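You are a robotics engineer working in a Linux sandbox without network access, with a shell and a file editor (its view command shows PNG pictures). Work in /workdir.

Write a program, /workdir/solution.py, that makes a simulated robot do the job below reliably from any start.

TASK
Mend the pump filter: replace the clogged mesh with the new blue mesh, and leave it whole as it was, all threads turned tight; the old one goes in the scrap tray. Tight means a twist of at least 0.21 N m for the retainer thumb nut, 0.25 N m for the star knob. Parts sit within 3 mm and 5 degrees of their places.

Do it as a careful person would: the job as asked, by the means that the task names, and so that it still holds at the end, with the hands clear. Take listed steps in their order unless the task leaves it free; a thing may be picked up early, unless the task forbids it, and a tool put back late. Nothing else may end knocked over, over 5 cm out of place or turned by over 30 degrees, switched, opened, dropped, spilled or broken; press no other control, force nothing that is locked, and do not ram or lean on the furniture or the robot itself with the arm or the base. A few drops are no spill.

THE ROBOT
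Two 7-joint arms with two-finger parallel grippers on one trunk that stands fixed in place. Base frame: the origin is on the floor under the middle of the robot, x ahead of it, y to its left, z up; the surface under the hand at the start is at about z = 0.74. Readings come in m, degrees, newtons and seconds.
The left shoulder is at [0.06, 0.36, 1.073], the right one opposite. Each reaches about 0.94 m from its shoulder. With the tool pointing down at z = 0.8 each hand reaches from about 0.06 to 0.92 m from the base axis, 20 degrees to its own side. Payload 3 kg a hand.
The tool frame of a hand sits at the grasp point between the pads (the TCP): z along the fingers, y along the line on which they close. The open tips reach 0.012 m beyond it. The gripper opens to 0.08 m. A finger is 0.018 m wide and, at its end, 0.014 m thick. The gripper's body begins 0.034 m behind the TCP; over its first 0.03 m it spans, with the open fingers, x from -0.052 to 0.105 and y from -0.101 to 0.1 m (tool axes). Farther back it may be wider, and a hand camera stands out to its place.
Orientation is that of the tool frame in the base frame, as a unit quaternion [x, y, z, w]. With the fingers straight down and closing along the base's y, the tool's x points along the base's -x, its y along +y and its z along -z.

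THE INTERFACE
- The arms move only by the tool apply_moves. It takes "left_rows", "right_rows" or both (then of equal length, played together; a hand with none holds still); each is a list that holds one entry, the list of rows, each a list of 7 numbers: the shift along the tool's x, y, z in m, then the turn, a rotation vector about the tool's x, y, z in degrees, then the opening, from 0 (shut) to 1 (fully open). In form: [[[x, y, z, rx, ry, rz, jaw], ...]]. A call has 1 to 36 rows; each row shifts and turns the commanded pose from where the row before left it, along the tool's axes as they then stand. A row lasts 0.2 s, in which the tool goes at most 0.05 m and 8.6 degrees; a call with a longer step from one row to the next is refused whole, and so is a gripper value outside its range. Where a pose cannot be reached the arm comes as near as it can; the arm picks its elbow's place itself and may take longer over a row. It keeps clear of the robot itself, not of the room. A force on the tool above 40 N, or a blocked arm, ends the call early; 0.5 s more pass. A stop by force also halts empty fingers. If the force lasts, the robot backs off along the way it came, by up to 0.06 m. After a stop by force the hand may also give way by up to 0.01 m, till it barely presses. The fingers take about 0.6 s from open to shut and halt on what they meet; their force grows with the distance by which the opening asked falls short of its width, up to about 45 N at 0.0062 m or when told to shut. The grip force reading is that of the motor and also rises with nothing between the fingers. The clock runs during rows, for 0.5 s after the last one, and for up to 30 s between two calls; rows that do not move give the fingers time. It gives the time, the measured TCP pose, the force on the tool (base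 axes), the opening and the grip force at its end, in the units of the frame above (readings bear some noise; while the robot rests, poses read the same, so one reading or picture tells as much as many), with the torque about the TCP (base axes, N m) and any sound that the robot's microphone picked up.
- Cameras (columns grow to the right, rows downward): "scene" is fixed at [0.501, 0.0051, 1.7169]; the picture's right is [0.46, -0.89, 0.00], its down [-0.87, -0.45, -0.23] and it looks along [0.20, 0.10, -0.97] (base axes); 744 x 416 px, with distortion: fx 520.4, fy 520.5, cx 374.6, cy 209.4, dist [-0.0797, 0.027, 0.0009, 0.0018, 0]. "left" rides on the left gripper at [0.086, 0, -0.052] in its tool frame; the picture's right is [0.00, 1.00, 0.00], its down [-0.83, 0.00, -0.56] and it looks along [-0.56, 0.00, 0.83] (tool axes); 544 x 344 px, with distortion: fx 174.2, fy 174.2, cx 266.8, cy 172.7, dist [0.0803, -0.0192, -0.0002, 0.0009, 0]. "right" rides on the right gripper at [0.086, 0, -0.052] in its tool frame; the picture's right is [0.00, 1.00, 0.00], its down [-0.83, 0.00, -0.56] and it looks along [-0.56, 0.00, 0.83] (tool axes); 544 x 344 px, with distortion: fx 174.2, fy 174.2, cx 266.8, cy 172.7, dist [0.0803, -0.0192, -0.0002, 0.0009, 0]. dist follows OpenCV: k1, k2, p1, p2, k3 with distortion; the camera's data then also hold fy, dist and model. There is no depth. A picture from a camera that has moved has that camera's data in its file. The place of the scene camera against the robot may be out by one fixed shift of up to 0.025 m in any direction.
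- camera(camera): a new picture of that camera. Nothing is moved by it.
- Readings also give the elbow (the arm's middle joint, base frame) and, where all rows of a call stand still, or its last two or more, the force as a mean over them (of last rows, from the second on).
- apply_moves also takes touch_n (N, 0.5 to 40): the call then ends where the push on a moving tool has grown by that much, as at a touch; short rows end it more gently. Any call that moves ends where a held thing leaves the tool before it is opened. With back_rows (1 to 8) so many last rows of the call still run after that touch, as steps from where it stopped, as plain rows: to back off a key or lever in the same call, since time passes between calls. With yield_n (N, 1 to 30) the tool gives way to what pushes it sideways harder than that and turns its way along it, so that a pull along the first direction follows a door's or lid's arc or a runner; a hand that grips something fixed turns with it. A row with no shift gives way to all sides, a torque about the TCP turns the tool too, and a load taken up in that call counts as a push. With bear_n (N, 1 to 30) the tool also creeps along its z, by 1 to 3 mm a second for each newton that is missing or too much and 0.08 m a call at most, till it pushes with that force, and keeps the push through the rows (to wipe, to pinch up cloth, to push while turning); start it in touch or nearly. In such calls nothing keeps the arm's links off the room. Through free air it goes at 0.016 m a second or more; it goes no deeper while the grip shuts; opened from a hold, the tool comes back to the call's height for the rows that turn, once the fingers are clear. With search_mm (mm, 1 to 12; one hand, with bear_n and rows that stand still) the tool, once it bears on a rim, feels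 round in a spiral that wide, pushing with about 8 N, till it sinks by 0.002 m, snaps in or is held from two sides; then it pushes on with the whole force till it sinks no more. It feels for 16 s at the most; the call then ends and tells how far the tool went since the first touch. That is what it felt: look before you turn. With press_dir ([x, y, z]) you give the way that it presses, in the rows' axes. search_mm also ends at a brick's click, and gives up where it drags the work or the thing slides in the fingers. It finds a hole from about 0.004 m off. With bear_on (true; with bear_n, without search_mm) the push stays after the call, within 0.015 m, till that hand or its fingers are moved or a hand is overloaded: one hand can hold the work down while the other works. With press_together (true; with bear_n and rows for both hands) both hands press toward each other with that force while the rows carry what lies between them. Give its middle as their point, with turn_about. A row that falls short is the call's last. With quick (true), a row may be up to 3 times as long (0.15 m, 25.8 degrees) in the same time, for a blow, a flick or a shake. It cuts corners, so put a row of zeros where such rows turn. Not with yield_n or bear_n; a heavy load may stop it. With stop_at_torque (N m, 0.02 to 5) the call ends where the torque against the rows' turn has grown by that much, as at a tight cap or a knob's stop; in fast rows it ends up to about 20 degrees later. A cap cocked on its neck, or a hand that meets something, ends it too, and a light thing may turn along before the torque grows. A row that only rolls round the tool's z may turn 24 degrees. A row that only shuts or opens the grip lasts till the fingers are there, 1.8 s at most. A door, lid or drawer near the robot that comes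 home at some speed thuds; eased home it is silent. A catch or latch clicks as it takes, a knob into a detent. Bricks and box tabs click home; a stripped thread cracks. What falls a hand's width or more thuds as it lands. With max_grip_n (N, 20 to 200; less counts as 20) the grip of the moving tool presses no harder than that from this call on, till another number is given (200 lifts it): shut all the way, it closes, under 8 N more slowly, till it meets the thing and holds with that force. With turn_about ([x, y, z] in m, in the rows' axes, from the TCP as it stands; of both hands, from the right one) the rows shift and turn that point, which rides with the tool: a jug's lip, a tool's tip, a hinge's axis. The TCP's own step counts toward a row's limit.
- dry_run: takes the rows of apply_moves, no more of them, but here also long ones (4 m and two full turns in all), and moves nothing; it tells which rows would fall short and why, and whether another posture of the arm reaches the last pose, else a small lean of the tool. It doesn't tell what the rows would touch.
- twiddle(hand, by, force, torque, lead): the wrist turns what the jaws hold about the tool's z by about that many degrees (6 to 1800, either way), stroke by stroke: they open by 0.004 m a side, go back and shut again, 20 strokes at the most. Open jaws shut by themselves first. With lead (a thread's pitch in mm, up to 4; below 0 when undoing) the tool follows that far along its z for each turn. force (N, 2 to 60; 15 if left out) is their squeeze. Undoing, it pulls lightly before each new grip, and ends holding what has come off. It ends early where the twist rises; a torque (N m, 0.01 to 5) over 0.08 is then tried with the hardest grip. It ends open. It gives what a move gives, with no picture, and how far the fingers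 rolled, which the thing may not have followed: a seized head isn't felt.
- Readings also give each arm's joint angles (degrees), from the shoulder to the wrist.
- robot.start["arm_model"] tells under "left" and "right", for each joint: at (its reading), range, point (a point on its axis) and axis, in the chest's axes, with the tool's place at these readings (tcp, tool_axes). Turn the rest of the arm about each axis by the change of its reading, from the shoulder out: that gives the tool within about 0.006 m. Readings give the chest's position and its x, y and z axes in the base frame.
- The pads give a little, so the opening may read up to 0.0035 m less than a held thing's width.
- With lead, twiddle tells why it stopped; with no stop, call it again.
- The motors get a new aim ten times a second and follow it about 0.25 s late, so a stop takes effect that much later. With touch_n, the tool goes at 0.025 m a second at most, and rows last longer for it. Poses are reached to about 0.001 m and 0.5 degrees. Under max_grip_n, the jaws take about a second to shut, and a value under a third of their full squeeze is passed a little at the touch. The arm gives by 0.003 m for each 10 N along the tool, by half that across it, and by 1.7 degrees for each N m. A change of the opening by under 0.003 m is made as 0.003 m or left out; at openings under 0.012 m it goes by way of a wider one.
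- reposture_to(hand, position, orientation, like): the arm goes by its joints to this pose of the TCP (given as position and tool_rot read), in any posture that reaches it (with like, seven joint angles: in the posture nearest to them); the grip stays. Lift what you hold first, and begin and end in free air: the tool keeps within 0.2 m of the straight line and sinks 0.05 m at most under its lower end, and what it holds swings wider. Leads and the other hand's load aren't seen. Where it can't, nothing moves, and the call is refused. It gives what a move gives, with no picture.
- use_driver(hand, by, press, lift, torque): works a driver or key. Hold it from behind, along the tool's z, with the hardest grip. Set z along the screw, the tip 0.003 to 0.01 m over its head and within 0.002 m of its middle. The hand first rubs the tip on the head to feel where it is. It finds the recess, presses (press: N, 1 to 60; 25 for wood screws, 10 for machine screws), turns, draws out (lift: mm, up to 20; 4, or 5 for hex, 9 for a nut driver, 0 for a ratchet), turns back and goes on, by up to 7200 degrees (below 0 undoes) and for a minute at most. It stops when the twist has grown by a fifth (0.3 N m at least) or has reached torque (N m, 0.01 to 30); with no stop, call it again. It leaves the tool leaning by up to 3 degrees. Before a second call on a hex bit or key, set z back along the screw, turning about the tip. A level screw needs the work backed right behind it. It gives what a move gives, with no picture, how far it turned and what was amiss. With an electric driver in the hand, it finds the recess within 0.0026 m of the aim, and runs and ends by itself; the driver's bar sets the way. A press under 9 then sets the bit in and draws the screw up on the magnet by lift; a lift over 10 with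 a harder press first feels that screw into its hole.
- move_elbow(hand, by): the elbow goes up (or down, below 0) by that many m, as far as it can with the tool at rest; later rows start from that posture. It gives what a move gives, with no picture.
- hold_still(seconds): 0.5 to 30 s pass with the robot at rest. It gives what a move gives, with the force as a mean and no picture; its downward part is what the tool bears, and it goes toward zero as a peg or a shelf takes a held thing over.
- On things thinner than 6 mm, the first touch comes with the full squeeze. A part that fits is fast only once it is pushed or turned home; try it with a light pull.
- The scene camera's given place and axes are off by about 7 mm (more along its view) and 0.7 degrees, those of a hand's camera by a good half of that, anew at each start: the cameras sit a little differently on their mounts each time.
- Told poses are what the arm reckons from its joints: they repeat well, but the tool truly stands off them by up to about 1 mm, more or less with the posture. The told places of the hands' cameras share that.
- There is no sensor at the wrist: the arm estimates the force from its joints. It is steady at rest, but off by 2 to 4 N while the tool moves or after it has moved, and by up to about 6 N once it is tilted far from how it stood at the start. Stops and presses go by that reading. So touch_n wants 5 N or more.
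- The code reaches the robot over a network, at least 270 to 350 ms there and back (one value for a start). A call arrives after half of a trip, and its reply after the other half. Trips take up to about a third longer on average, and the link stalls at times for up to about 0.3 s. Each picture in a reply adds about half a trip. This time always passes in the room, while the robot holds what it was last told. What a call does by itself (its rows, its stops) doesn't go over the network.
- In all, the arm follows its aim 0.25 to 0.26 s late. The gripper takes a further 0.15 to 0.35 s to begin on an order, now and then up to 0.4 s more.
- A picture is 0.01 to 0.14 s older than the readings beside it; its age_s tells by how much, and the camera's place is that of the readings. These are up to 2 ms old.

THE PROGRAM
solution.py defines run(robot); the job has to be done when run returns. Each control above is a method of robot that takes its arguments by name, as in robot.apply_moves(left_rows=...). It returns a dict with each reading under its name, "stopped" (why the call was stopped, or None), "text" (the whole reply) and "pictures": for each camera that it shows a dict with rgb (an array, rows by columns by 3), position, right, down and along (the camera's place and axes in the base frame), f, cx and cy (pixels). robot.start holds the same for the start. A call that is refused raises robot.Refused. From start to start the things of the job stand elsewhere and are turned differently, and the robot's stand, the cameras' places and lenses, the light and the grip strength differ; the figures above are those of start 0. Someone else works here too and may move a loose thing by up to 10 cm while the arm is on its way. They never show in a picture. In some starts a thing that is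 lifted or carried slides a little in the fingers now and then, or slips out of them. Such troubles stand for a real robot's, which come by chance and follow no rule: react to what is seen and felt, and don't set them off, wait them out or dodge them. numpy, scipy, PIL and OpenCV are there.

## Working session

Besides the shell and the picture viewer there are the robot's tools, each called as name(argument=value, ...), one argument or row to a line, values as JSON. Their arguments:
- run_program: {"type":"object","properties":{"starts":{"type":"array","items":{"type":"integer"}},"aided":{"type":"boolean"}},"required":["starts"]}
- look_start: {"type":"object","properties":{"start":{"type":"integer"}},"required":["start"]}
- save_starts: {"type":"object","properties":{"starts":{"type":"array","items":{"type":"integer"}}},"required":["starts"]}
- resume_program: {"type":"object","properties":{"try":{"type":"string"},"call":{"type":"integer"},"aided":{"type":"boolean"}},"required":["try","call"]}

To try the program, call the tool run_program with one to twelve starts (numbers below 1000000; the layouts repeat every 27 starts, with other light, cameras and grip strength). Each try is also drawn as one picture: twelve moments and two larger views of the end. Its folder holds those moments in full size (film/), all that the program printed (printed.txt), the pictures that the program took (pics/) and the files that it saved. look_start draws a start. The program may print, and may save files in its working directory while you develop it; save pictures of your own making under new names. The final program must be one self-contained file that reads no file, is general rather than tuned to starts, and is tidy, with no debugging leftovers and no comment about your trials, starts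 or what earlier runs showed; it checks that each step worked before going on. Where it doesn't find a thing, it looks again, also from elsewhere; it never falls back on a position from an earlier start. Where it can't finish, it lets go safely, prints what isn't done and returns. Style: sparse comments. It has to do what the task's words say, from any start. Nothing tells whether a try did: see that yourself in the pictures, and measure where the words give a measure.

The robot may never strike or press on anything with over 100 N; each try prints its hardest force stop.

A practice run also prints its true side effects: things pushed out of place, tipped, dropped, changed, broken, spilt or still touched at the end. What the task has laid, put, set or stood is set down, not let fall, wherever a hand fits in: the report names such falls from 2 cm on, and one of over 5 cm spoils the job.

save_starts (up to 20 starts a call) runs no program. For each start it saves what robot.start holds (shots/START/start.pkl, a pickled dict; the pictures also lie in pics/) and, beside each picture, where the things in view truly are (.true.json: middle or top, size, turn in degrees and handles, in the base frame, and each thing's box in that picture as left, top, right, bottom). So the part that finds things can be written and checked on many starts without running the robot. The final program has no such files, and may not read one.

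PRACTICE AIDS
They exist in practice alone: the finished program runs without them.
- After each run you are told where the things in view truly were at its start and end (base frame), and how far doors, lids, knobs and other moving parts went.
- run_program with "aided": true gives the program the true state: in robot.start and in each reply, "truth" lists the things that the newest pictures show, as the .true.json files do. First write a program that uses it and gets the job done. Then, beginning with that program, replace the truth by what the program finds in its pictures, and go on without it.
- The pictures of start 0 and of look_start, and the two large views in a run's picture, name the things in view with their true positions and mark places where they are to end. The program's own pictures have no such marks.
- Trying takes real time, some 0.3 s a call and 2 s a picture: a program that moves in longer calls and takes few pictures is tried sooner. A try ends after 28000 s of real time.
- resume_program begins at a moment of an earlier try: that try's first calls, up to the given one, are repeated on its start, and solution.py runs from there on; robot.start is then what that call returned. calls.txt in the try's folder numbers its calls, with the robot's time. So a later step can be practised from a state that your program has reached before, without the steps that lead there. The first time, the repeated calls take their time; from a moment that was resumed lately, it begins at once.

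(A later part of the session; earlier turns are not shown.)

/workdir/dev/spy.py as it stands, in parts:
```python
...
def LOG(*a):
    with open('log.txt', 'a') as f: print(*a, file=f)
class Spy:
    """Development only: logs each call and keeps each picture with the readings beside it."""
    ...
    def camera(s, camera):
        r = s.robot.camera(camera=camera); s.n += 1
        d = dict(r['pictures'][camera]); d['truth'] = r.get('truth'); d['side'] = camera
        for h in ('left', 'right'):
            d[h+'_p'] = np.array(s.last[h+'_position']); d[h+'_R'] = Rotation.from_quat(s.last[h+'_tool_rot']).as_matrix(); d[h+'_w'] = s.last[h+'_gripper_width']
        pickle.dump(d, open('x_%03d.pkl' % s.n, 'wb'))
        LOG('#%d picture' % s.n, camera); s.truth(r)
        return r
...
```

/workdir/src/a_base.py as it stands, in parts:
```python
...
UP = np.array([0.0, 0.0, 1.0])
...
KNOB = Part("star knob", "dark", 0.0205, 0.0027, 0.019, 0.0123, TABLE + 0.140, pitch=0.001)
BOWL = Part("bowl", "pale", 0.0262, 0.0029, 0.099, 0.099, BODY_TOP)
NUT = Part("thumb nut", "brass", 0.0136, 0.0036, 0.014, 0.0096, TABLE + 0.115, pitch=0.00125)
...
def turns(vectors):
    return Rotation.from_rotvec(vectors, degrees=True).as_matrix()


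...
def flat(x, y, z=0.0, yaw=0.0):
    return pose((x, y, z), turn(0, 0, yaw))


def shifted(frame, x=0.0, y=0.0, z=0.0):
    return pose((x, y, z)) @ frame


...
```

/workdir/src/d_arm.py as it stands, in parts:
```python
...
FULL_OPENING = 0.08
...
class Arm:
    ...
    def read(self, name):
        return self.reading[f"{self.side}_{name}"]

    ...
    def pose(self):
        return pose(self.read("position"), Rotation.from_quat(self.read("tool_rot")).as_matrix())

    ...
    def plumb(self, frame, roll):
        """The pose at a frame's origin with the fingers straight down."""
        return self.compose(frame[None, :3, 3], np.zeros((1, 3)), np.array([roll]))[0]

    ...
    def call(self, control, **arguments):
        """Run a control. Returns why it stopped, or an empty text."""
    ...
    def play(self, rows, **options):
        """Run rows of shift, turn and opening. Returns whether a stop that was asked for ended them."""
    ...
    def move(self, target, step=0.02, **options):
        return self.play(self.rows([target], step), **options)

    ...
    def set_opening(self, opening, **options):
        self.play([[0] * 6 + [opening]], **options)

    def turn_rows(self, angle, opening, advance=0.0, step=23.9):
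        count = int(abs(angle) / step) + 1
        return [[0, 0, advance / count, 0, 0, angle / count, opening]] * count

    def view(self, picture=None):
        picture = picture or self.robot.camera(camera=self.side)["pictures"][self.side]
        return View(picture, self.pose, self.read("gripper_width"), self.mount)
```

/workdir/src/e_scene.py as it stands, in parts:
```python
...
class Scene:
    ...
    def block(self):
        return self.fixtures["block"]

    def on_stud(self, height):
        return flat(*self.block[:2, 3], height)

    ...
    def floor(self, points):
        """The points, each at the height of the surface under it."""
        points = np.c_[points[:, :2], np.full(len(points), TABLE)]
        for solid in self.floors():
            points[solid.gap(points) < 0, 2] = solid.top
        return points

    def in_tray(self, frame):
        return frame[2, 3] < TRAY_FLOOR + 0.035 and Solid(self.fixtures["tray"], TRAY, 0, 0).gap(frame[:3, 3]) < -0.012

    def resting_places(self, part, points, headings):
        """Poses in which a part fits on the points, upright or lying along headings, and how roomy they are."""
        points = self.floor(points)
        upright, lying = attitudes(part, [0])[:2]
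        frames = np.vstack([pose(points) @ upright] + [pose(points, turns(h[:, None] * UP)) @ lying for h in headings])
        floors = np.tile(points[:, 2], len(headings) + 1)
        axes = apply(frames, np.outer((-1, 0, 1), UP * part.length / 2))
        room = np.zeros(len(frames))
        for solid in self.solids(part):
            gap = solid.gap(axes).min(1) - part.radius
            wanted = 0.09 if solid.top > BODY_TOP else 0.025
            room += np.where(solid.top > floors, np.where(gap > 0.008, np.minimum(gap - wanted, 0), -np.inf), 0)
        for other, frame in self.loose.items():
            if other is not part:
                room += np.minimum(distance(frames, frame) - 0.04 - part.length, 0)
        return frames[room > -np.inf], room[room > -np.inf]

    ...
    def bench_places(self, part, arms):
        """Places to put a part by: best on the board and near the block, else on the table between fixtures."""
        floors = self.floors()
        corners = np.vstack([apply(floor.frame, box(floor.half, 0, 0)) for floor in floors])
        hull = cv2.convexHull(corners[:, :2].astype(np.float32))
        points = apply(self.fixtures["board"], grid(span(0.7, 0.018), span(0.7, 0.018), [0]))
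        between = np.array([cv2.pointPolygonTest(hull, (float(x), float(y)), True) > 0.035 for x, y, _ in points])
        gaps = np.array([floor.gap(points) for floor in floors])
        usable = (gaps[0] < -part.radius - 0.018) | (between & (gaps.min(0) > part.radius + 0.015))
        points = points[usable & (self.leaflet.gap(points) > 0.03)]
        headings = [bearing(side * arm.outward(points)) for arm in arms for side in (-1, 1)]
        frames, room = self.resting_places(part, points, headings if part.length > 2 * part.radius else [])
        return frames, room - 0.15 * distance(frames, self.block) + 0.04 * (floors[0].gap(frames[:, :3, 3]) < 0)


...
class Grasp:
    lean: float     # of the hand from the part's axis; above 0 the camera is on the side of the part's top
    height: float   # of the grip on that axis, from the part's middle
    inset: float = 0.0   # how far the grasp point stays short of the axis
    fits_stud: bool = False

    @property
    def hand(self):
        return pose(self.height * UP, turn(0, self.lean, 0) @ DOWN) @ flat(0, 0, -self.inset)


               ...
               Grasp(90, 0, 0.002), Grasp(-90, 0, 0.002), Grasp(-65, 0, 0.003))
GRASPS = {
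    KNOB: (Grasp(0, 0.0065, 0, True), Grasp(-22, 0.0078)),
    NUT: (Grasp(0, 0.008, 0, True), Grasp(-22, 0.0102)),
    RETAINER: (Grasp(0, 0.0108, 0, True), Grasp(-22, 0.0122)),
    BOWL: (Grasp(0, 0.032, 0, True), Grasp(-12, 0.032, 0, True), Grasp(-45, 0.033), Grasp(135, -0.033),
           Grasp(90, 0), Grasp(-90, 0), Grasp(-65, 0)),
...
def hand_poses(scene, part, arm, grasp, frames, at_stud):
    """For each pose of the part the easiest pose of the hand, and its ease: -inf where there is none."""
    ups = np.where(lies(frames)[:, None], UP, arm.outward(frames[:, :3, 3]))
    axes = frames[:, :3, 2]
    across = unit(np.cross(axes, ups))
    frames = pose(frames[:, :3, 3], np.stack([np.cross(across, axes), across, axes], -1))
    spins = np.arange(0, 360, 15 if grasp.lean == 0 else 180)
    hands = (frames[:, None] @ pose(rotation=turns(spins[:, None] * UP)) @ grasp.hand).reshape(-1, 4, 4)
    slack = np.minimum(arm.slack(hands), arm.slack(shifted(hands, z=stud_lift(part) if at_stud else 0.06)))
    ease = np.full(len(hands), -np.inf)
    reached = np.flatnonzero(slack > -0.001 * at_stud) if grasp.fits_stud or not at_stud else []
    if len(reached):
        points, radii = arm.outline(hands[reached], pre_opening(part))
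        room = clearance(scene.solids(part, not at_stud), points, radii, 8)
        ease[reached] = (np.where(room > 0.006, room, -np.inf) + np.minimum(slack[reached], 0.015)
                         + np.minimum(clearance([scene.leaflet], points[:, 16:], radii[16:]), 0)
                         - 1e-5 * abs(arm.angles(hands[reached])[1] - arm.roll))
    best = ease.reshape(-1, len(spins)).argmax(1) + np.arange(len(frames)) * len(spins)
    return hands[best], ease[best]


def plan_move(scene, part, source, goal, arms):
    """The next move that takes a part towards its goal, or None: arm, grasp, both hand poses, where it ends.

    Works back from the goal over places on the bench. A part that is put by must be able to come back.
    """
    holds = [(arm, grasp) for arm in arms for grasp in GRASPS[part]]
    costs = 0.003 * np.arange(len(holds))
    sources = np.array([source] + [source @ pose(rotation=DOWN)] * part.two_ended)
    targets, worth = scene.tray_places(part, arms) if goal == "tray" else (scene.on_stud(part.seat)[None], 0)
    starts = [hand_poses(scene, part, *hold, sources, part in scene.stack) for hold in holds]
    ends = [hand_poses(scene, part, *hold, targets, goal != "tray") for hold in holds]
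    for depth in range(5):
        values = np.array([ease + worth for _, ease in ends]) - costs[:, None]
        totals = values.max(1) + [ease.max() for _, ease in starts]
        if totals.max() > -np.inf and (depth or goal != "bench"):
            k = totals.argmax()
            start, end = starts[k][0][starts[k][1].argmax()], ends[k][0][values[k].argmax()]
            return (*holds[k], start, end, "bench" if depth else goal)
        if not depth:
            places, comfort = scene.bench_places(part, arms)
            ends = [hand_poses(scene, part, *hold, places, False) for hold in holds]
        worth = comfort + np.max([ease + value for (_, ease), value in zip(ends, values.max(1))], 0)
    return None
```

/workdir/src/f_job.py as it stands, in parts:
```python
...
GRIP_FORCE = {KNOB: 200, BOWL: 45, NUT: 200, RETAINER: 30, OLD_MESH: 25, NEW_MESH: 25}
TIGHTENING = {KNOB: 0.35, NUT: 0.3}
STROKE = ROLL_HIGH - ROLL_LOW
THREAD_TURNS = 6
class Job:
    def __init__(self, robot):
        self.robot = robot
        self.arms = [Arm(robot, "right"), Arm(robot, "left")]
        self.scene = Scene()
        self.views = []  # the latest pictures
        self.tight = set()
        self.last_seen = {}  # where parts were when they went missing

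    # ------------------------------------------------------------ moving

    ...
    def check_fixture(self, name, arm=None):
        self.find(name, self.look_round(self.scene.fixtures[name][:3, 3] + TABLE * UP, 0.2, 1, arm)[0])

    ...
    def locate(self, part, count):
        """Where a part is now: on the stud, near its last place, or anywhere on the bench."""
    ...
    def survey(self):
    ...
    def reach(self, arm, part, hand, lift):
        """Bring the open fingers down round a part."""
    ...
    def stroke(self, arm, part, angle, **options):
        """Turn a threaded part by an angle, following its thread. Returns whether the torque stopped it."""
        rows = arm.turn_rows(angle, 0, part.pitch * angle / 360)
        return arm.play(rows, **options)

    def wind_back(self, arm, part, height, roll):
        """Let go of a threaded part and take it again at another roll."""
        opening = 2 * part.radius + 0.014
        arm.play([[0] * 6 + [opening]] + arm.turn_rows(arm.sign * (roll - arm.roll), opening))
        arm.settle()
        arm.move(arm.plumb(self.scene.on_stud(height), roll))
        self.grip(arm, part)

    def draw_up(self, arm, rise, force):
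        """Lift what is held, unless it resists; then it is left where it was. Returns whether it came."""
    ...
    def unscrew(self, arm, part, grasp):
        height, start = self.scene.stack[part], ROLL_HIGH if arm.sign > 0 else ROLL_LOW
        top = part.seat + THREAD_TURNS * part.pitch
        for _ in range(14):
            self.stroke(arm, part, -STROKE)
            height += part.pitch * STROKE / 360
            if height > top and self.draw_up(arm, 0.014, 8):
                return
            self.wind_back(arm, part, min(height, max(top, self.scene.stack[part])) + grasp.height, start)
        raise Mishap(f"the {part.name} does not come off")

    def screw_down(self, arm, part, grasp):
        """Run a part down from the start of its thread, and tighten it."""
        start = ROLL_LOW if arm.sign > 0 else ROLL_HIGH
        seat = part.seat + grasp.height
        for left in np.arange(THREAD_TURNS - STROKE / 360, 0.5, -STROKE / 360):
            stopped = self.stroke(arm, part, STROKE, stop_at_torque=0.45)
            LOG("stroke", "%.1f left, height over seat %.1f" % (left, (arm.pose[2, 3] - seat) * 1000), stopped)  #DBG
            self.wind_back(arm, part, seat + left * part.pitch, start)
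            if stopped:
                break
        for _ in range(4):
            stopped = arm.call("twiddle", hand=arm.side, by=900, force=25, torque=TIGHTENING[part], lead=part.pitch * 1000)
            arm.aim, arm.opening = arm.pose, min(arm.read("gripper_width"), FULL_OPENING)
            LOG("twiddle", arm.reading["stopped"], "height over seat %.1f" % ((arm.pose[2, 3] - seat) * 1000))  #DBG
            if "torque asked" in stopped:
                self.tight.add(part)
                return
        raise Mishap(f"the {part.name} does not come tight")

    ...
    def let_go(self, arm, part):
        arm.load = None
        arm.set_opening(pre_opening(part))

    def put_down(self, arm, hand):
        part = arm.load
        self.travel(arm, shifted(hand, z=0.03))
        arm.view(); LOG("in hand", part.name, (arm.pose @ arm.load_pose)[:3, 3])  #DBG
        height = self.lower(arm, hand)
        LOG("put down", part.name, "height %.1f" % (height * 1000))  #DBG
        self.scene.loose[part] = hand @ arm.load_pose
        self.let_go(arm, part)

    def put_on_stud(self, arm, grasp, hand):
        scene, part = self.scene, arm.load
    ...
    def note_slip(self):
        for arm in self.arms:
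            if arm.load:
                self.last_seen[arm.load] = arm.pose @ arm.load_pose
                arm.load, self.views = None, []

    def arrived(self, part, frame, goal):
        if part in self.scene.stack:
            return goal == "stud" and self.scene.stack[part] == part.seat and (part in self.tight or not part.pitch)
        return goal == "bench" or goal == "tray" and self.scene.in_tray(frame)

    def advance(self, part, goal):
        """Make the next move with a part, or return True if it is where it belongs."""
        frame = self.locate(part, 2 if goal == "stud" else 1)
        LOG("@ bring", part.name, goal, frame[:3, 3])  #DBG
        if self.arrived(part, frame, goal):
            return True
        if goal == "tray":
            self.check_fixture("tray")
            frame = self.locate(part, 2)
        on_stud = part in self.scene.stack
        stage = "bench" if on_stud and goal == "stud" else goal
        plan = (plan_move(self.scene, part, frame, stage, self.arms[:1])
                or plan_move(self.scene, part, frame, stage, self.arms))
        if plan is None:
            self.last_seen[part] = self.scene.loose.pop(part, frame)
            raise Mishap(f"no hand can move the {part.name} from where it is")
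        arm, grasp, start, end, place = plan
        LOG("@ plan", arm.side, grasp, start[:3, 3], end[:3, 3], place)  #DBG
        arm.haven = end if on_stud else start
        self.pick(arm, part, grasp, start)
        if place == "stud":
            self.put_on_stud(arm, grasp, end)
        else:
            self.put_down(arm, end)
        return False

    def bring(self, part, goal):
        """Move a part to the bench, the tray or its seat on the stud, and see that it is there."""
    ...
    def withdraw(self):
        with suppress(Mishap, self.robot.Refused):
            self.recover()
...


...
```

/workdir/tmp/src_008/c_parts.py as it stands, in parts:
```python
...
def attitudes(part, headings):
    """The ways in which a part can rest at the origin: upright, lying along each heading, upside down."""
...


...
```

```bash
cd /workdir; cat dev/build.py; ls dev; grep -l resume dev/*.py; sed -n 38,44p runs/011_start0/calls.txt | cut -c1-150
```

```text
import sys, glob
# build.py [final] [extra.py]
final = 'final' in sys.argv
s = ''.join(open(f).read() for f in sorted(glob.glob('/workdir/src/*.py')))
if final:
    s = ''.join(l for l in s.splitlines(True) if not l.rstrip().endswith('#DBG'))
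else:
    s += open('/workdir/dev/spy.py').read()
    for f in sys.argv[1:]: s += open('/workdir/dev/' + f).read()
compile(s, 'solution.py', 'exec')
open('/workdir/solution.py', 'w').write(s)
print(len(s.splitlines()), 'lines')
build.py
col.py
ds.py
e1.py
e2.py
e3.py
e4.py
e5.py
e6.py
e7.py
explib.py
handview.py
k2.py
kin.py
lay.py
lg.py
meas.py
mk.sh
mont.py
show.py
spy.py
t1.py
t10.py
t11.py
t12.py
t13.py
t14.py
t15.py
t2.py
t3.py
t4.py
t5.py
t6.py
t7.py
t8.py
t9.py
top.py
v.py
vt.py
38 88.0 s apply_moves
39 89.1 s apply_moves
40 91.1 s apply_moves
41 93.8 s apply_moves
42 95.2 s apply_moves
43 96.7 s apply_moves
44 97.1 s camera
```

```bash
cd /workdir && cat > dev/e8.py <<'EOF'


def run(robot):
    robot = Spy(robot); job = Job(robot); sc = job.scene; arm = job.arms[0]
    job.survey()
    def yaw(name):
        arm.set_opening(0.06); arm.move(shifted(arm.aim, z=0.03)); t = robot.camera(camera='right')['truth']; arm.move(shifted(arm.aim, z=-0.03), 0.01)
        T = {x['name']: x for x in (t['things'] if isinstance(t, dict) else t)}
        sc.fixtures['block'] = flat(*(np.array(T['pump filter block']['centre'][:2]) + off[0]), 0, T['pump filter block']['yaw']) if off else sc.block
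        if not off: off.append(sc.block[:2, 3] - T['pump filter block']['centre'][:2])
        return T[name]['yaw'] - T['pump filter block']['yaw'], T['pump filter block']['yaw']
    off = []
    def profile(part, h):
        job.wind_back(arm, part, h, -30)
        out = [arm.read('wrist_torque')[2]]
        for k in range(13):
            arm.play([[0, 0, 0, 0, 0, -2.5 if k < 11 else -10, 0], [0] * 7, [0] * 7]); out.append(arm.read('wrist_torque')[2])
        return ' '.join('%.2f' % -x for x in out)
    def calib(part, name, torques):
        g = GRASPS[part][0]; h = part.seat + g.height
        job.reach(arm, part, arm.plumb(sc.on_stud(h), -30), 0.04)
        y0, b = yaw(name)
        LOG('RESULT', name, 'original', profile(part, h))
        for tq, force in torques:
            job.wind_back(arm, part, h, -120)
            st = arm.call("twiddle", hand='right', by=200, force=force, torque=tq, lead=part.pitch * 1000)
            rolled = [l.split()[-1] for l in arm.reading['text'].split('\n') if 'rolled' in l]
            arm.aim, arm.opening = arm.pose, min(arm.read("gripper_width"), FULL_OPENING)
            y, b2 = yaw(name)
            if tq < 0.5:
                p = profile(part, h)
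            else:
                job.wind_back(arm, part, h, 60)
                arm.play([[0] * 7] * 4 + arm.turn_rows(-70, 0, 0, 10), bear_n=15); p = 'pressed F %s z %.1f' % (arm.read('wrist_force'), (arm.pose[2, 3] - h) * 1000)
            y3, b3 = yaw(name)
            LOG('RESULT', name, '%.2f/%d: %+d (rolled %s%s, block %+d)' % (tq, force, (y - y0 + 180) % 360 - 180, rolled[0], '' if 'asked' in st else ' NOSTOP', b2 - b), p, '| undone %d block %+d' % ((y3 - y + 180) % 360 - 180, b3 - b2)); b = b3
    calib(KNOB, 'star knob', ((0.3, 40), (0.35, 40), (0.6, 40)))
    arm.set_opening(0.07)
    job.bring(KNOB, 'bench'); job.bring(BOWL, 'bench')
    calib(NUT, 'retainer thumb nut', ((0.3, 40), (0.36, 40), (0.6, 40)))
    job.withdraw()
EOF
python3 dev/build.py e8.py
```

```text
1435 lines
```

run_program(
  starts=[0,2,7,21],
  aided=true,
)

```text
start 0: the program ran to its end; ended at 547 s after 266 calls; force stops 0; side effects: none; picture: runs/012_start0/film.png
truly, at the start (base frame, m): pump filter block middle [0.72, -0.054, 0.817], turned -112.0 degrees; blue mesh middle [0.751, -0.234, 0.777], turned 110.0 degrees; filter bowl middle [0.72, -0.054, 0.83], turned -112.0 degrees; star knob middle [0.72, -0.054, 0.889], turned -112.0 degrees; scrap top [0.616, 0.223, 0.744], turned -82.0 degrees; scrap tray middle [0.616, 0.223, 0.752], turned -82.0 degrees; parts board middle [0.698, -0.339, 0.75], turned -92.0 degrees; white work shorts middle [0.694, 0.521, 0.773], its own corners (two of the hem, then the upper outer ends) [[0.648, 0.531, 0.741], [0.657, 0.402, 0.741], [0.761, 0.403, 0.746], [0.787, 0.551, 0.742]], the middle of its top edge [0.714, 0.445, 0.741], 18% lying open
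truly, at the end (base frame, m): pump filter block middle [0.716, -0.055, 0.817], turned -113.0 degrees; blue mesh middle [0.751, -0.234, 0.777], turned 110.0 degrees; mesh retainer middle [0.716, -0.056, 0.85], turned -108.0 degrees; filter bowl middle [0.79, -0.362, 0.797], turned -138.0 degrees; retainer thumb nut middle [0.716, -0.055, 0.862], turned -43.0 degrees; star knob middle [0.647, -0.319, 0.757], turned 11.0 degrees; clogged mesh middle [0.716, -0.055, 0.816], turned -110.0 degrees; scrap top [0.616, 0.223, 0.744], turned -82.0 degrees; white work shorts middle [0.694, 0.521, 0.773], its own corners (two of the hem, then the upper outer ends) [[0.648, 0.531, 0.741], [0.657, 0.402, 0.741], [0.761, 0.403, 0.746], [0.787, 0.551, 0.742]], the middle of its top edge [0.714, 0.445, 0.741], 18% lying open; scrap tray middle [0.616, 0.223, 0.752], turned -82.0 degrees; parts board middle [0.699, -0.339, 0.75], turned -92.0 degrees
truly, parts that move: battery pack A latch turns from 0 (shut) to 60 (open) degrees: 0 at the start, 0 to 0 on the way, 0 at the end

start 2: the program ran to its end; ended at 527 s after 272 calls; force stops 0; side effects: none; picture: runs/012_start2/film.png
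truly, at the start (base frame, m): pump filter block middle [0.816, -0.168, 0.817], turned -110.0 degrees; blue mesh middle [0.841, -0.331, 0.777], turned 70.0 degrees; filter bowl middle [0.816, -0.168, 0.83], turned -110.0 degrees; star knob middle [0.816, -0.168, 0.889], turned -110.0 degrees; scrap top [0.831, 0.159, 0.744], turned -109.0 degrees; scrap tray middle [0.831, 0.159, 0.752], turned -109.0 degrees; white work shorts middle [0.744, 0.421, 0.773], its own corners (two of the hem, then the upper outer ends) [[0.698, 0.431, 0.741], [0.707, 0.302, 0.741], [0.812, 0.302, 0.746], [0.837, 0.451, 0.742]], the middle of its top edge [0.764, 0.345, 0.741], 18% lying open
truly, at the end (base frame, m): pump filter block middle [0.813, -0.167, 0.817], turned -111.0 degrees; blue mesh middle [0.841, -0.331, 0.777], turned 70.0 degrees; mesh retainer middle [0.814, -0.167, 0.85], turned -107.0 degrees; filter bowl middle [0.772, -0.025, 0.789], turned -145.0 degrees; retainer thumb nut middle [0.813, -0.167, 0.862], turned -52.0 degrees; star knob middle [0.752, -0.42, 0.757], turned 55.0 degrees; clogged mesh middle [0.813, -0.167, 0.816], turned -108.0 degrees; scrap top [0.831, 0.159, 0.744], turned -109.0 degrees; white work shorts middle [0.744, 0.421, 0.773], its own corners (two of the hem, then the upper outer ends) [[0.698, 0.431, 0.741], [0.707, 0.302, 0.741], [0.812, 0.302, 0.746], [0.837, 0.451, 0.742]], the middle of its top edge [0.764, 0.345, 0.741], 18% lying open
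truly, parts that move: battery pack A latch turns from 0 (shut) to 60 (open) degrees: 0 at the start, 0 to 0 on the way, 0 at the end

start 7: the program ran to its end; ended at 529 s after 266 calls; force stops 0; side effects: none; picture: runs/012_start7/film.png
truly, at the start (base frame, m): pump filter block middle [0.773, -0.02, 0.817], turned -56.0 degrees; blue mesh middle [0.678, -0.266, 0.777], turned -178.0 degrees; filter bowl middle [0.773, -0.02, 0.83], turned -56.0 degrees; star knob middle [0.773, -0.02, 0.889], turned -56.0 degrees; scrap top [0.695, 0.247, 0.744], turned -70.0 degrees; scrap tray middle [0.695, 0.247, 0.752], turned -70.0 degrees; white work shorts middle [0.694, 0.521, 0.773], its own corners (two of the hem, then the upper outer ends) [[0.648, 0.531, 0.741], [0.657, 0.402, 0.741], [0.762, 0.402, 0.746], [0.787, 0.551, 0.742]], the middle of its top edge [0.714, 0.445, 0.741], 18% lying open; parts board middle [0.71, -0.357, 0.75], turned -86.0 degrees
truly, at the end (base frame, m): pump filter block middle [0.769, -0.02, 0.817], turned -64.0 degrees; blue mesh middle [0.678, -0.266, 0.777], turned -178.0 degrees; mesh retainer middle [0.769, -0.02, 0.85], turned -61.0 degrees; filter bowl middle [0.648, 0.091, 0.789], turned 129.0 degrees; retainer thumb nut middle [0.769, -0.02, 0.862], turned -10.0 degrees; star knob middle [0.797, -0.333, 0.757], turned 69.0 degrees; clogged mesh middle [0.769, -0.02, 0.816], turned -61.0 degrees; scrap top [0.695, 0.247, 0.744], turned -70.0 degrees; white work shorts middle [0.694, 0.521, 0.773], its own corners (two of the hem, then the upper outer ends) [[0.648, 0.531, 0.741], [0.657, 0.402, 0.741], [0.762, 0.402, 0.746], [0.787, 0.551, 0.742]], the middle of its top edge [0.714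, 0.445, 0.741], 18% lying open; parts board middle [0.71, -0.357, 0.75], turned -86.0 degrees
truly, parts that move: battery pack A latch turns from 0 (shut) to 60 (open) degrees: 0 at the start, 0 to 0 on the way, 0 at the end

start 21: the program ran to its end; ended at 521 s after 266 calls; force stops 0; side effects: none; picture: runs/012_start21/film.png
truly, at the start (base frame, m): pump filter block middle [0.693, 0.037, 0.817], turned -40.0 degrees; blue mesh middle [0.559, -0.209, 0.769], turned 136.0 degrees; filter bowl middle [0.693, 0.037, 0.83], turned -40.0 degrees; star knob middle [0.693, 0.037, 0.889], turned -40.0 degrees; scrap top [0.623, 0.242, 0.744], turned -88.0 degrees; scrap tray middle [0.623, 0.242, 0.752], turned -88.0 degrees; parts board middle [0.733, -0.253, 0.75], turned -93.0 degrees; white work shorts middle [0.694, 0.571, 0.773], its own corners (two of the hem, then the upper outer ends) [[0.648, 0.581, 0.741], [0.657, 0.452, 0.741], [0.762, 0.452, 0.746], [0.787, 0.601, 0.742]], the middle of its top edge [0.714, 0.495, 0.741], 18% lying open
truly, at the end (base frame, m): pump filter block middle [0.69, 0.035, 0.817], turned -41.0 degrees; blue mesh middle [0.559, -0.209, 0.769], turned 136.0 degrees; mesh retainer middle [0.69, 0.035, 0.85], turned -37.0 degrees; filter bowl middle [0.823, -0.257, 0.797], turned -65.0 degrees; retainer thumb nut middle [0.69, 0.035, 0.862], turned 26.0 degrees; star knob middle [0.721, -0.164, 0.757], turned -14.0 degrees; clogged mesh middle [0.69, 0.035, 0.816], turned -38.0 degrees; scrap top [0.623, 0.242, 0.744], turned -88.0 degrees; scrap tray middle [0.623, 0.242, 0.752], turned -88.0 degrees; white work shorts middle [0.694, 0.571, 0.773], its own corners (two of the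 hem, then the upper outer ends) [[0.648, 0.581, 0.741], [0.657, 0.452, 0.741], [0.762, 0.452, 0.746], [0.787, 0.601, 0.742]], the middle of its top edge [0.714, 0.495, 0.741], 18% lying open
```

```bash
cd /workdir; for s in 0 2 7 21; do echo == $s; grep -h 'RESULT' runs/012_start$s/log.txt | sed 's/RESULT //; s/retainer thumb //; s/star //; s/ 0\./ ./g; s/ -0\./ -./g'; done
```

```text
== 0
knob original .18 -.00 .30 .23 .10 -.11 -.09 .18 .03 .08 .05 .08 .06 .13
knob .30/40: -18 (rolled 48.0, block +0) -.36 .19 .36 -.06 .31 .26 -.14 -.03 .03 .02 .06 .08 .05 .11 | undone 46 block +0
knob .35/40: -10 (rolled 37.0, block +0) -.37 -.12 -.20 -.20 .31 .32 .14 .03 .02 .08 .14 .04 -.09 -.01 | undone 47 block +1
knob .60/40: -44 (rolled 63.0, block -2) pressed F [-4.7, -.2, 15.0] z -1.6 | undone 57 block +0
nut original .09 .36 .42 .36 .42 .26 .23 .20 .11 .17 .05 .10 -.03 .05
nut .30/40: +3 (rolled 32.0, block +0) .21 .58 .34 .31 .29 .33 .27 .24 .28 .04 .13 .05 .19 .07 | undone 47 block +0
nut .36/40: +5 (rolled 43.0, block +0) .13 .43 .42 .35 .27 .04 -.08 .01 .04 -.03 -.00 .01 -.09 -.00 | undone 46 block +0
nut .60/40: +0 (rolled 200.0 NOSTOP, block +0) pressed F [-8.2, -2.4, 16.2] z -.1 | undone 70 block +0
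== 2
knob original -.16 -.13 .05 .02 .11 -.01 -.05 .10 .05 .08 .09 .11 .01 -.23
knob .30/40: -7 (rolled 41.0, block +1) -.17 -.22 .19 .28 -.31 .09 .07 .07 -.09 -.22 .08 -.00 -.00 .08 | undone 44 block +0
knob .35/40: -7 (rolled 31.0, block +0) -.12 -.18 .03 -.03 .05 .22 .07 .07 -.13 -.10 -.09 -.07 -.16 -.09 | undone 45 block +0
knob .60/40: -40 (rolled 85.0, block -3) pressed F [-12.2, -4.4, 16.1] z .2 | undone 70 block +0
nut original -.07 .10 -.08 .02 .13 .23 .25 .25 .23 .22 .20 .10 -.09 -.07
nut .30/40: +7 (rolled 42.0, block +0) .05 .32 .17 .09 .14 .16 .18 .31 .37 .30 .22 .14 -.04 -.05 | undone 31 block +0
nut .36/40: +3 (rolled 52.0, block +0) -.02 .28 .27 .18 .06 .22 .37 .35 .27 .26 .24 .19 .13 -.08 | undone 34 block +0
nut .60/40: +0 (rolled 200.0 NOSTOP, block +0) pressed F [-11.9, -4.8, 15.1] z -1.9 | undone 59 block +0
== 7
knob original -.05 .12 .07 .15 .12 .02 -.10 .03 .14 .15 .16 .03 -.02 -.07
knob .30/40: -15 (rolled 48.0, block +0) .19 .06 .18 .16 .28 .20 .04 .30 -.13 -.09 -.05 -.17 .03 .08 | undone 38 block +1
knob .35/40: -9 (rolled 21.0, block +0) -.07 .13 .10 -.09 .31 .31 .19 .27 .16 .02 -.07 -.03 .01 .01 | undone 46 block +1
knob .60/40: -43 (rolled 63.0, block -10) pressed F [-10.9, -4.0, 14.5] z -.3 | undone 67 block +0
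nut original -.06 .25 .21 .17 .12 -.00 .16 .23 .21 .14 .27 .24 .16 .06
nut .30/40: +6 (rolled 31.0, block +0) .09 .39 .43 .33 .16 .08 .06 .03 .04 -.05 -.06 -.00 -.10 -.05 | undone 47 block +0
nut .36/40: +1 (rolled 41.0, block +0) -.03 .15 .22 .21 .16 .10 .28 .38 .31 .25 .24 .23 .17 .04 | undone 29 block +0
nut .60/40: +0 (rolled 200.0 NOSTOP, block +0) pressed F [-6.6, -3.3, 13.7] z -.6 | undone 54 block +0
== 21
knob original .08 .03 .07 .23 .08 .12 .16 -.05 .05 .05 .06 .09 -.00 .09
knob .30/40: -11 (rolled 42.0, block +0) .04 .03 .11 .19 .12 .13 .05 .19 .10 -.21 -.05 -.11 -.06 .07 | undone 48 block +0
knob .35/40: -16 (rolled 31.0, block +0) .08 .21 .28 .03 .06 .32 .15 .08 .08 .18 .05 .20 .09 .11 | undone 46 block +1
knob .60/40: -26 (rolled 48.0, block +0) pressed F [-3.7, -6.1, 14.0] z -1.2 | undone 62 block +0
nut original .15 .44 .47 .48 .46 .39 .38 .23 .16 .12 .08 .07 -.00 .10
nut .30/40: +7 (rolled 61.0, block +0) -.14 -.09 -.07 .06 .21 .32 .21 .18 .15 .18 .11 .17 .09 .01 | undone 38 block +0
nut .36/40: +2 (rolled 62.0, block +0) -.01 .25 .35 .32 .30 .27 .27 .21 .15 .16 .16 .12 .08 .09 | undone 42 block +0
nut .60/40: +0 (rolled 200.0 NOSTOP, block +0) pressed F [-2.8, -5.0, 15.5] z -.1 | undone 67 block +0
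```

```bash
cd /workdir && cp -r src tmp/src_012
python3 - <<'EOF'
import re
def sub(f, a, b):
    p='/workdir/src/'+f; s=open(p).read(); assert s.count(a)==1, (f, a, s.count(a)); open(p,'w').write(s.replace(a,b))

sub('e_scene.py', '''        """Poses in which a part fits on the points, upright or lying along headings, and how roomy they are."""
        points = self.floor(points)
        upright, lying = attitudes(part, [0])[:2]
        frames = np.vstack([pose(points) @ upright] + [pose(points, turns(h[:, None] * UP)) @ lying for h in headings])
        floors = np.tile(points[:, 2], len(headings) + 1)
''', '''        """Poses in which a part fits on the points, standing or lying along headings, and how roomy they are."""
        points = self.floor(points)
        lying = attitudes(part, [0])[1]
        frames = np.vstack([pose(points) @ standing for standing in attitudes(part, [])]
                           + [pose(points, turns(h[:, None] * UP)) @ lying for h in headings])
        floors = np.resize(points[:, 2], len(frames))
''')
sub('e_scene.py', 'headings if part.length > 2 * part.radius else [])', 'headings)')
sub('e_scene.py', '''    fits_stud: bool = False

''', '''    fits_stud: bool = False
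    tips_to: "Grasp" = None  # the part is set down on its edge, and tips over as if it had been held so

''')
sub('e_scene.py', '''    KNOB: (Grasp(0, 0.0065, 0, True), Grasp(-22, 0.0078)),
    NUT: (Grasp(0, 0.008, 0, True), Grasp(-22, 0.0102)),
''', '''    KNOB: (Grasp(0, 0.0065, 0, True), Grasp(-22, 0.0078), Grasp(90, 0, 0.005, tips_to=Grasp(38, 0.016)),
           Grasp(155, -0.0065, tips_to=ON_RIM), Grasp(-90, 0, 0.005), Grasp(180, -0.005)),
    NUT: (Grasp(0, 0.008, 0, True), Grasp(-22, 0.0102), Grasp(90, 0, 0.005, tips_to=Grasp(38, 0.012)),
          Grasp(155, -0.009, tips_to=ON_RIM), Grasp(-90, 0, 0.005), Grasp(180, -0.007)),
''')
sub('e_scene.py', '''GRASPS = {
    KNOB''', '''ON_RIM = Grasp(133, -0.006, 0.0065)
GRASPS = {
    KNOB''')
sub('e_scene.py', '15 if grasp.lean == 0 else 180', '180 if grasp.lean % 180 else 15')
sub('e_scene.py', '''    ends = [hand_poses(scene, part, *hold, targets, goal != "tray") for hold in holds]
''', '''    ends = [hand_poses(scene, part, arm, grasp.tips_to or grasp, targets, goal != "tray") for arm, grasp in holds]
''')
sub('e_scene.py', '''            ends = [hand_poses(scene, part, *hold, places, False) for hold in holds]
        worth = comfort + np.max([ease + value for (_, ease), value in zip(ends, values.max(1))], 0)
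''', '''            picks = [hand_poses(scene, part, *hold, places, False) for hold in holds]
            ends = [hand_poses(scene, part, arm, grasp.tips_to, places, False) if grasp.tips_to else pick
                    for (arm, grasp), pick in zip(holds, picks)]
        worth = comfort + np.max([ease + value for (_, ease), value in zip(picks, values.max(1))], 0)
''')

sub('f_job.py', 'TIGHTENING = {KNOB: 0.35, NUT: 0.3}\n', 'SEATED, TIGHT = 0.3, 0.45  # twists in N m\n')
sub('f_job.py', '''        top = part.seat + THREAD_TURNS * part.pitch
        for _ in range(14):
            self.stroke(arm, part, -STROKE)
            height += part.pitch * STROKE / 360
            if height > top and self.draw_up(arm, 0.014, 8):
                return
            self.wind_back(arm, part, min(height, max(top, self.scene.stack[part])) + grasp.height, start)
''', '''        top = max(part.seat + THREAD_TURNS * part.pitch, height)
        arm.play([[0] * 7] * 4 + arm.turn_rows(-70, 0, step=10), bear_n=15)  # pressed, or the block may turn along
        height += part.pitch * 70 / 360
        for _ in range(14):
            self.wind_back(arm, part, min(height, top) + grasp.height, start)
            self.stroke(arm, part, -STROKE)
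            height += part.pitch * STROKE / 360
            if height > top and self.draw_up(arm, 0.014, 8):
                return
''')
sub('f_job.py', '''        for _ in range(4):
            stopped = arm.call("twiddle", hand=arm.side, by=900, force=25, torque=TIGHTENING[part], lead=part.pitch * 1000)
            arm.aim, arm.opening = arm.pose, min(arm.read("gripper_width"), FULL_OPENING)
            LOG("twiddle", arm.reading["stopped"], "height over seat %.1f" % ((arm.pose[2, 3] - seat) * 1000))  #DBG
            if "torque asked" in stopped:
                self.tight.add(part)
                return
''', '''        for _ in range(5):
            # The fingers may slide before the last twist is reached; the lesser one is then tried again.
            if arm.twist(720, SEATED, part.pitch) and (arm.twist(25, TIGHT, part.pitch) or arm.twist(25, SEATED, part.pitch)):
                self.tight.add(part)
                return
            self.wind_back(arm, part, seat, start)
''')
sub('d_arm.py', '''    def view(self, picture=None):''', '''    def twist(self, angle, torque, pitch):
        """Screw down what is between the fingers by at most an angle. Returns whether the torque was reached."""
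        stopped = self.call("twiddle", hand=self.side, by=angle, force=40, torque=torque, lead=pitch * 1000)
        self.aim, self.opening = self.pose, min(self.read("gripper_width"), FULL_OPENING)
        return "torque asked" in stopped

    def view(self, picture=None):''')
sub('f_job.py', '''        self.last_seen = {}  # where parts were when they went missing
''', '''        self.last_seen = {}  # where parts were when they went missing
        self.fallen = set()  # parts that may lie askew
''')
sub('f_job.py', '''        self.scene.loose[part] = hand @ arm.load_pose
        self.let_go(arm, part)
''', '''        self.scene.loose[part] = hand @ arm.load_pose
        self.fallen.discard(part)
        self.let_go(arm, part)
''')
sub('f_job.py', '''                self.last_seen[arm.load] = arm.pose @ arm.load_pose
''', '''                self.last_seen[arm.load] = arm.pose @ arm.load_pose
                self.fallen.add(arm.load)
''')
sub('f_job.py', '''        return goal == "bench" or goal == "tray" and self.scene.in_tray(frame)
''', '''        return goal == "bench" and part not in self.fallen or goal == "tray" and self.scene.in_tray(frame)
''')
sub('f_job.py', '''        frame = self.locate(part, 2 if goal == "stud" else 1)
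        LOG("@ bring", part.name, goal, frame[:3, 3])  #DBG
        if self.arrived(part, frame, goal):
            return True
        if goal == "tray":
            self.check_fixture("tray")
            frame = self.locate(part, 2)
        on_stud = part in self.scene.stack
        stage = "bench" if on_stud and goal == "stud" else goal
''', '''        if goal == "tray":
            self.check_fixture("tray")
        frame = self.locate(part, 1 if goal == "bench" and part not in self.fallen else 2)
        LOG("@ bring", part.name, goal, frame[:3, 3], frame[:3, 2])  #DBG
        if self.arrived(part, frame, goal):
            return True
        on_stud = part in self.scene.stack
        stage = "bench" if goal == "stud" and (on_stud or part in self.fallen) else goal
''')
EOF
cat dev/t7.py; cat dev/vt.py | head -40
```

```text
# planner on the 27 layouts
from vt import *
import vt
from lay import L
class Rb: pass
vt.VERB=False
for i in map(int,sys.argv[1:]) if sys.argv[1:] else range(27):
    rb=Rb(); rb.start=pickle.load(open(f'/workdir/shots/{i}/start.pkl','rb')); job=Job(rb); sc=job.scene
    vs=[shot(i),shot(i,'left')]
    for n in ('block','board','tray'): sc.fixtures[n]=find_fixture(vs,n)
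    b=L[i]['pump filter block']; sc.fixtures['block']=flat(*b['centre'][:2],0,b['yaw'])
    sc.leaflet=Solid(flat(*sc.block[:2,3]+(.29,0)),(.15,.2),0,TABLE+.25)
    m=L[i]['blue mesh']; sc.loose[NEW_MESH]=flat(*m['centre']) if m['tilt']<45 else pose(m['centre'],turn(0,0,80)@turn(0,90,0))
    s='%2d'%i; t0=time.time()
    for part,goal in STEPS:
        for k in range(5):
            f=sc.on_stud(part.seat) if part in sc.stack else sc.loose[part]
            p=plan_move(sc,part,f,goal,job.arms[:1]) or plan_move(sc,part,f,goal,job.arms)
            if p is None: s+=' NONE(%s)'%part.name; break
            arm,g,st,en,place=p; sc.stack.pop(part,None); sc.loose.pop(part,None); fr=en@np.linalg.inv(g.hand)
            if place=='stud': sc.stack[part]=part.seat
            else: sc.loose[part]=fr
            s+=' %s%s%d'%(part.name.split()[-1][:2],'L' if arm.side=='left' else '',g.lean)
            if place=='bench': s+='(%.2f%s)'%(distance(fr,sc.block),'' if sc.floor(fr[None,:3,3])[0,2]>TABLE else 'T')
            if place==goal: break
    print(s,'%.1fs'%(time.time()-t0))
import pickle, numpy as np, sys, time
def LOG(*a):
    if VERB: print(*a)
VERB=True
for f in ('a_base','b_vision','c_parts','d_arm','e_scene','f_job'):
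    try: exec(open(f'/workdir/src/{f}.py').read())
    except FileNotFoundError: pass
np.set_printoptions(precision=2, suppress=True, linewidth=200)
def load(r,n): return pickle.load(open(f'/workdir/runs/{r}/x_{n}.pkl','rb'))
def tru(c,name):
    t=c['truth']; t=t['things'] if isinstance(t,dict) else t
    t=[x for x in t if x['name']==name]; return t[0] if t else None
def mkview(c,mount=np.zeros(6),h='right'): 
    v=View(c,pose(c[h+'_p'],c[h+'_R']),c[h+'_w'],mount); v.rgb=c['rgb']; return v
def shot(i,h='right'):
    S=pickle.load(open(f'/workdir/shots/{i}/start.pkl','rb')); c=S['pictures'][h]
    v=View(c,pose(S[h+'_position'],Rotation.from_quat(S[h+'_tool_rot']).as_matrix()),.08,np.zeros(6)); v.rgb=c['rgb']; return v
def draw(v,items,sc=3,crop=None):
    im=v.rgb[:,:,::-1].copy(); im[v.clear==0]=im[v.clear==0]*0.6+(0,0,60)
    im=cv2.resize(im,None,fx=sc,fy=sc,interpolation=cv2.INTER_CUBIC)
    for px,col in items:
        for p in px.reshape(-1,2): cv2.circle(im,tuple(np.round((p+.5)*sc-.5).astype(int).tolist()),1,col,-1)
    if crop is not None:
        x,y,w,h=[int(a*sc) for a in crop]; im=np.pad(im,((h,h),(w,w),(0,0)))[max(y,-h)+h:,max(x,-w)+w:][:h,:w]; im=np.pad(im,((0,h-im.shape[0]),(0,w-im.shape[1]),(0,0)))
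    return im
def sheet(ims,cols,f='/workdir/tmp/m1.png'):
    ims=list(ims)
    while len(ims)%cols: ims.append(ims[0]*0)
    cv2.imwrite(f,np.vstack([np.hstack(ims[j:j+cols]) for j in range(0,len(ims),cols)]))
```

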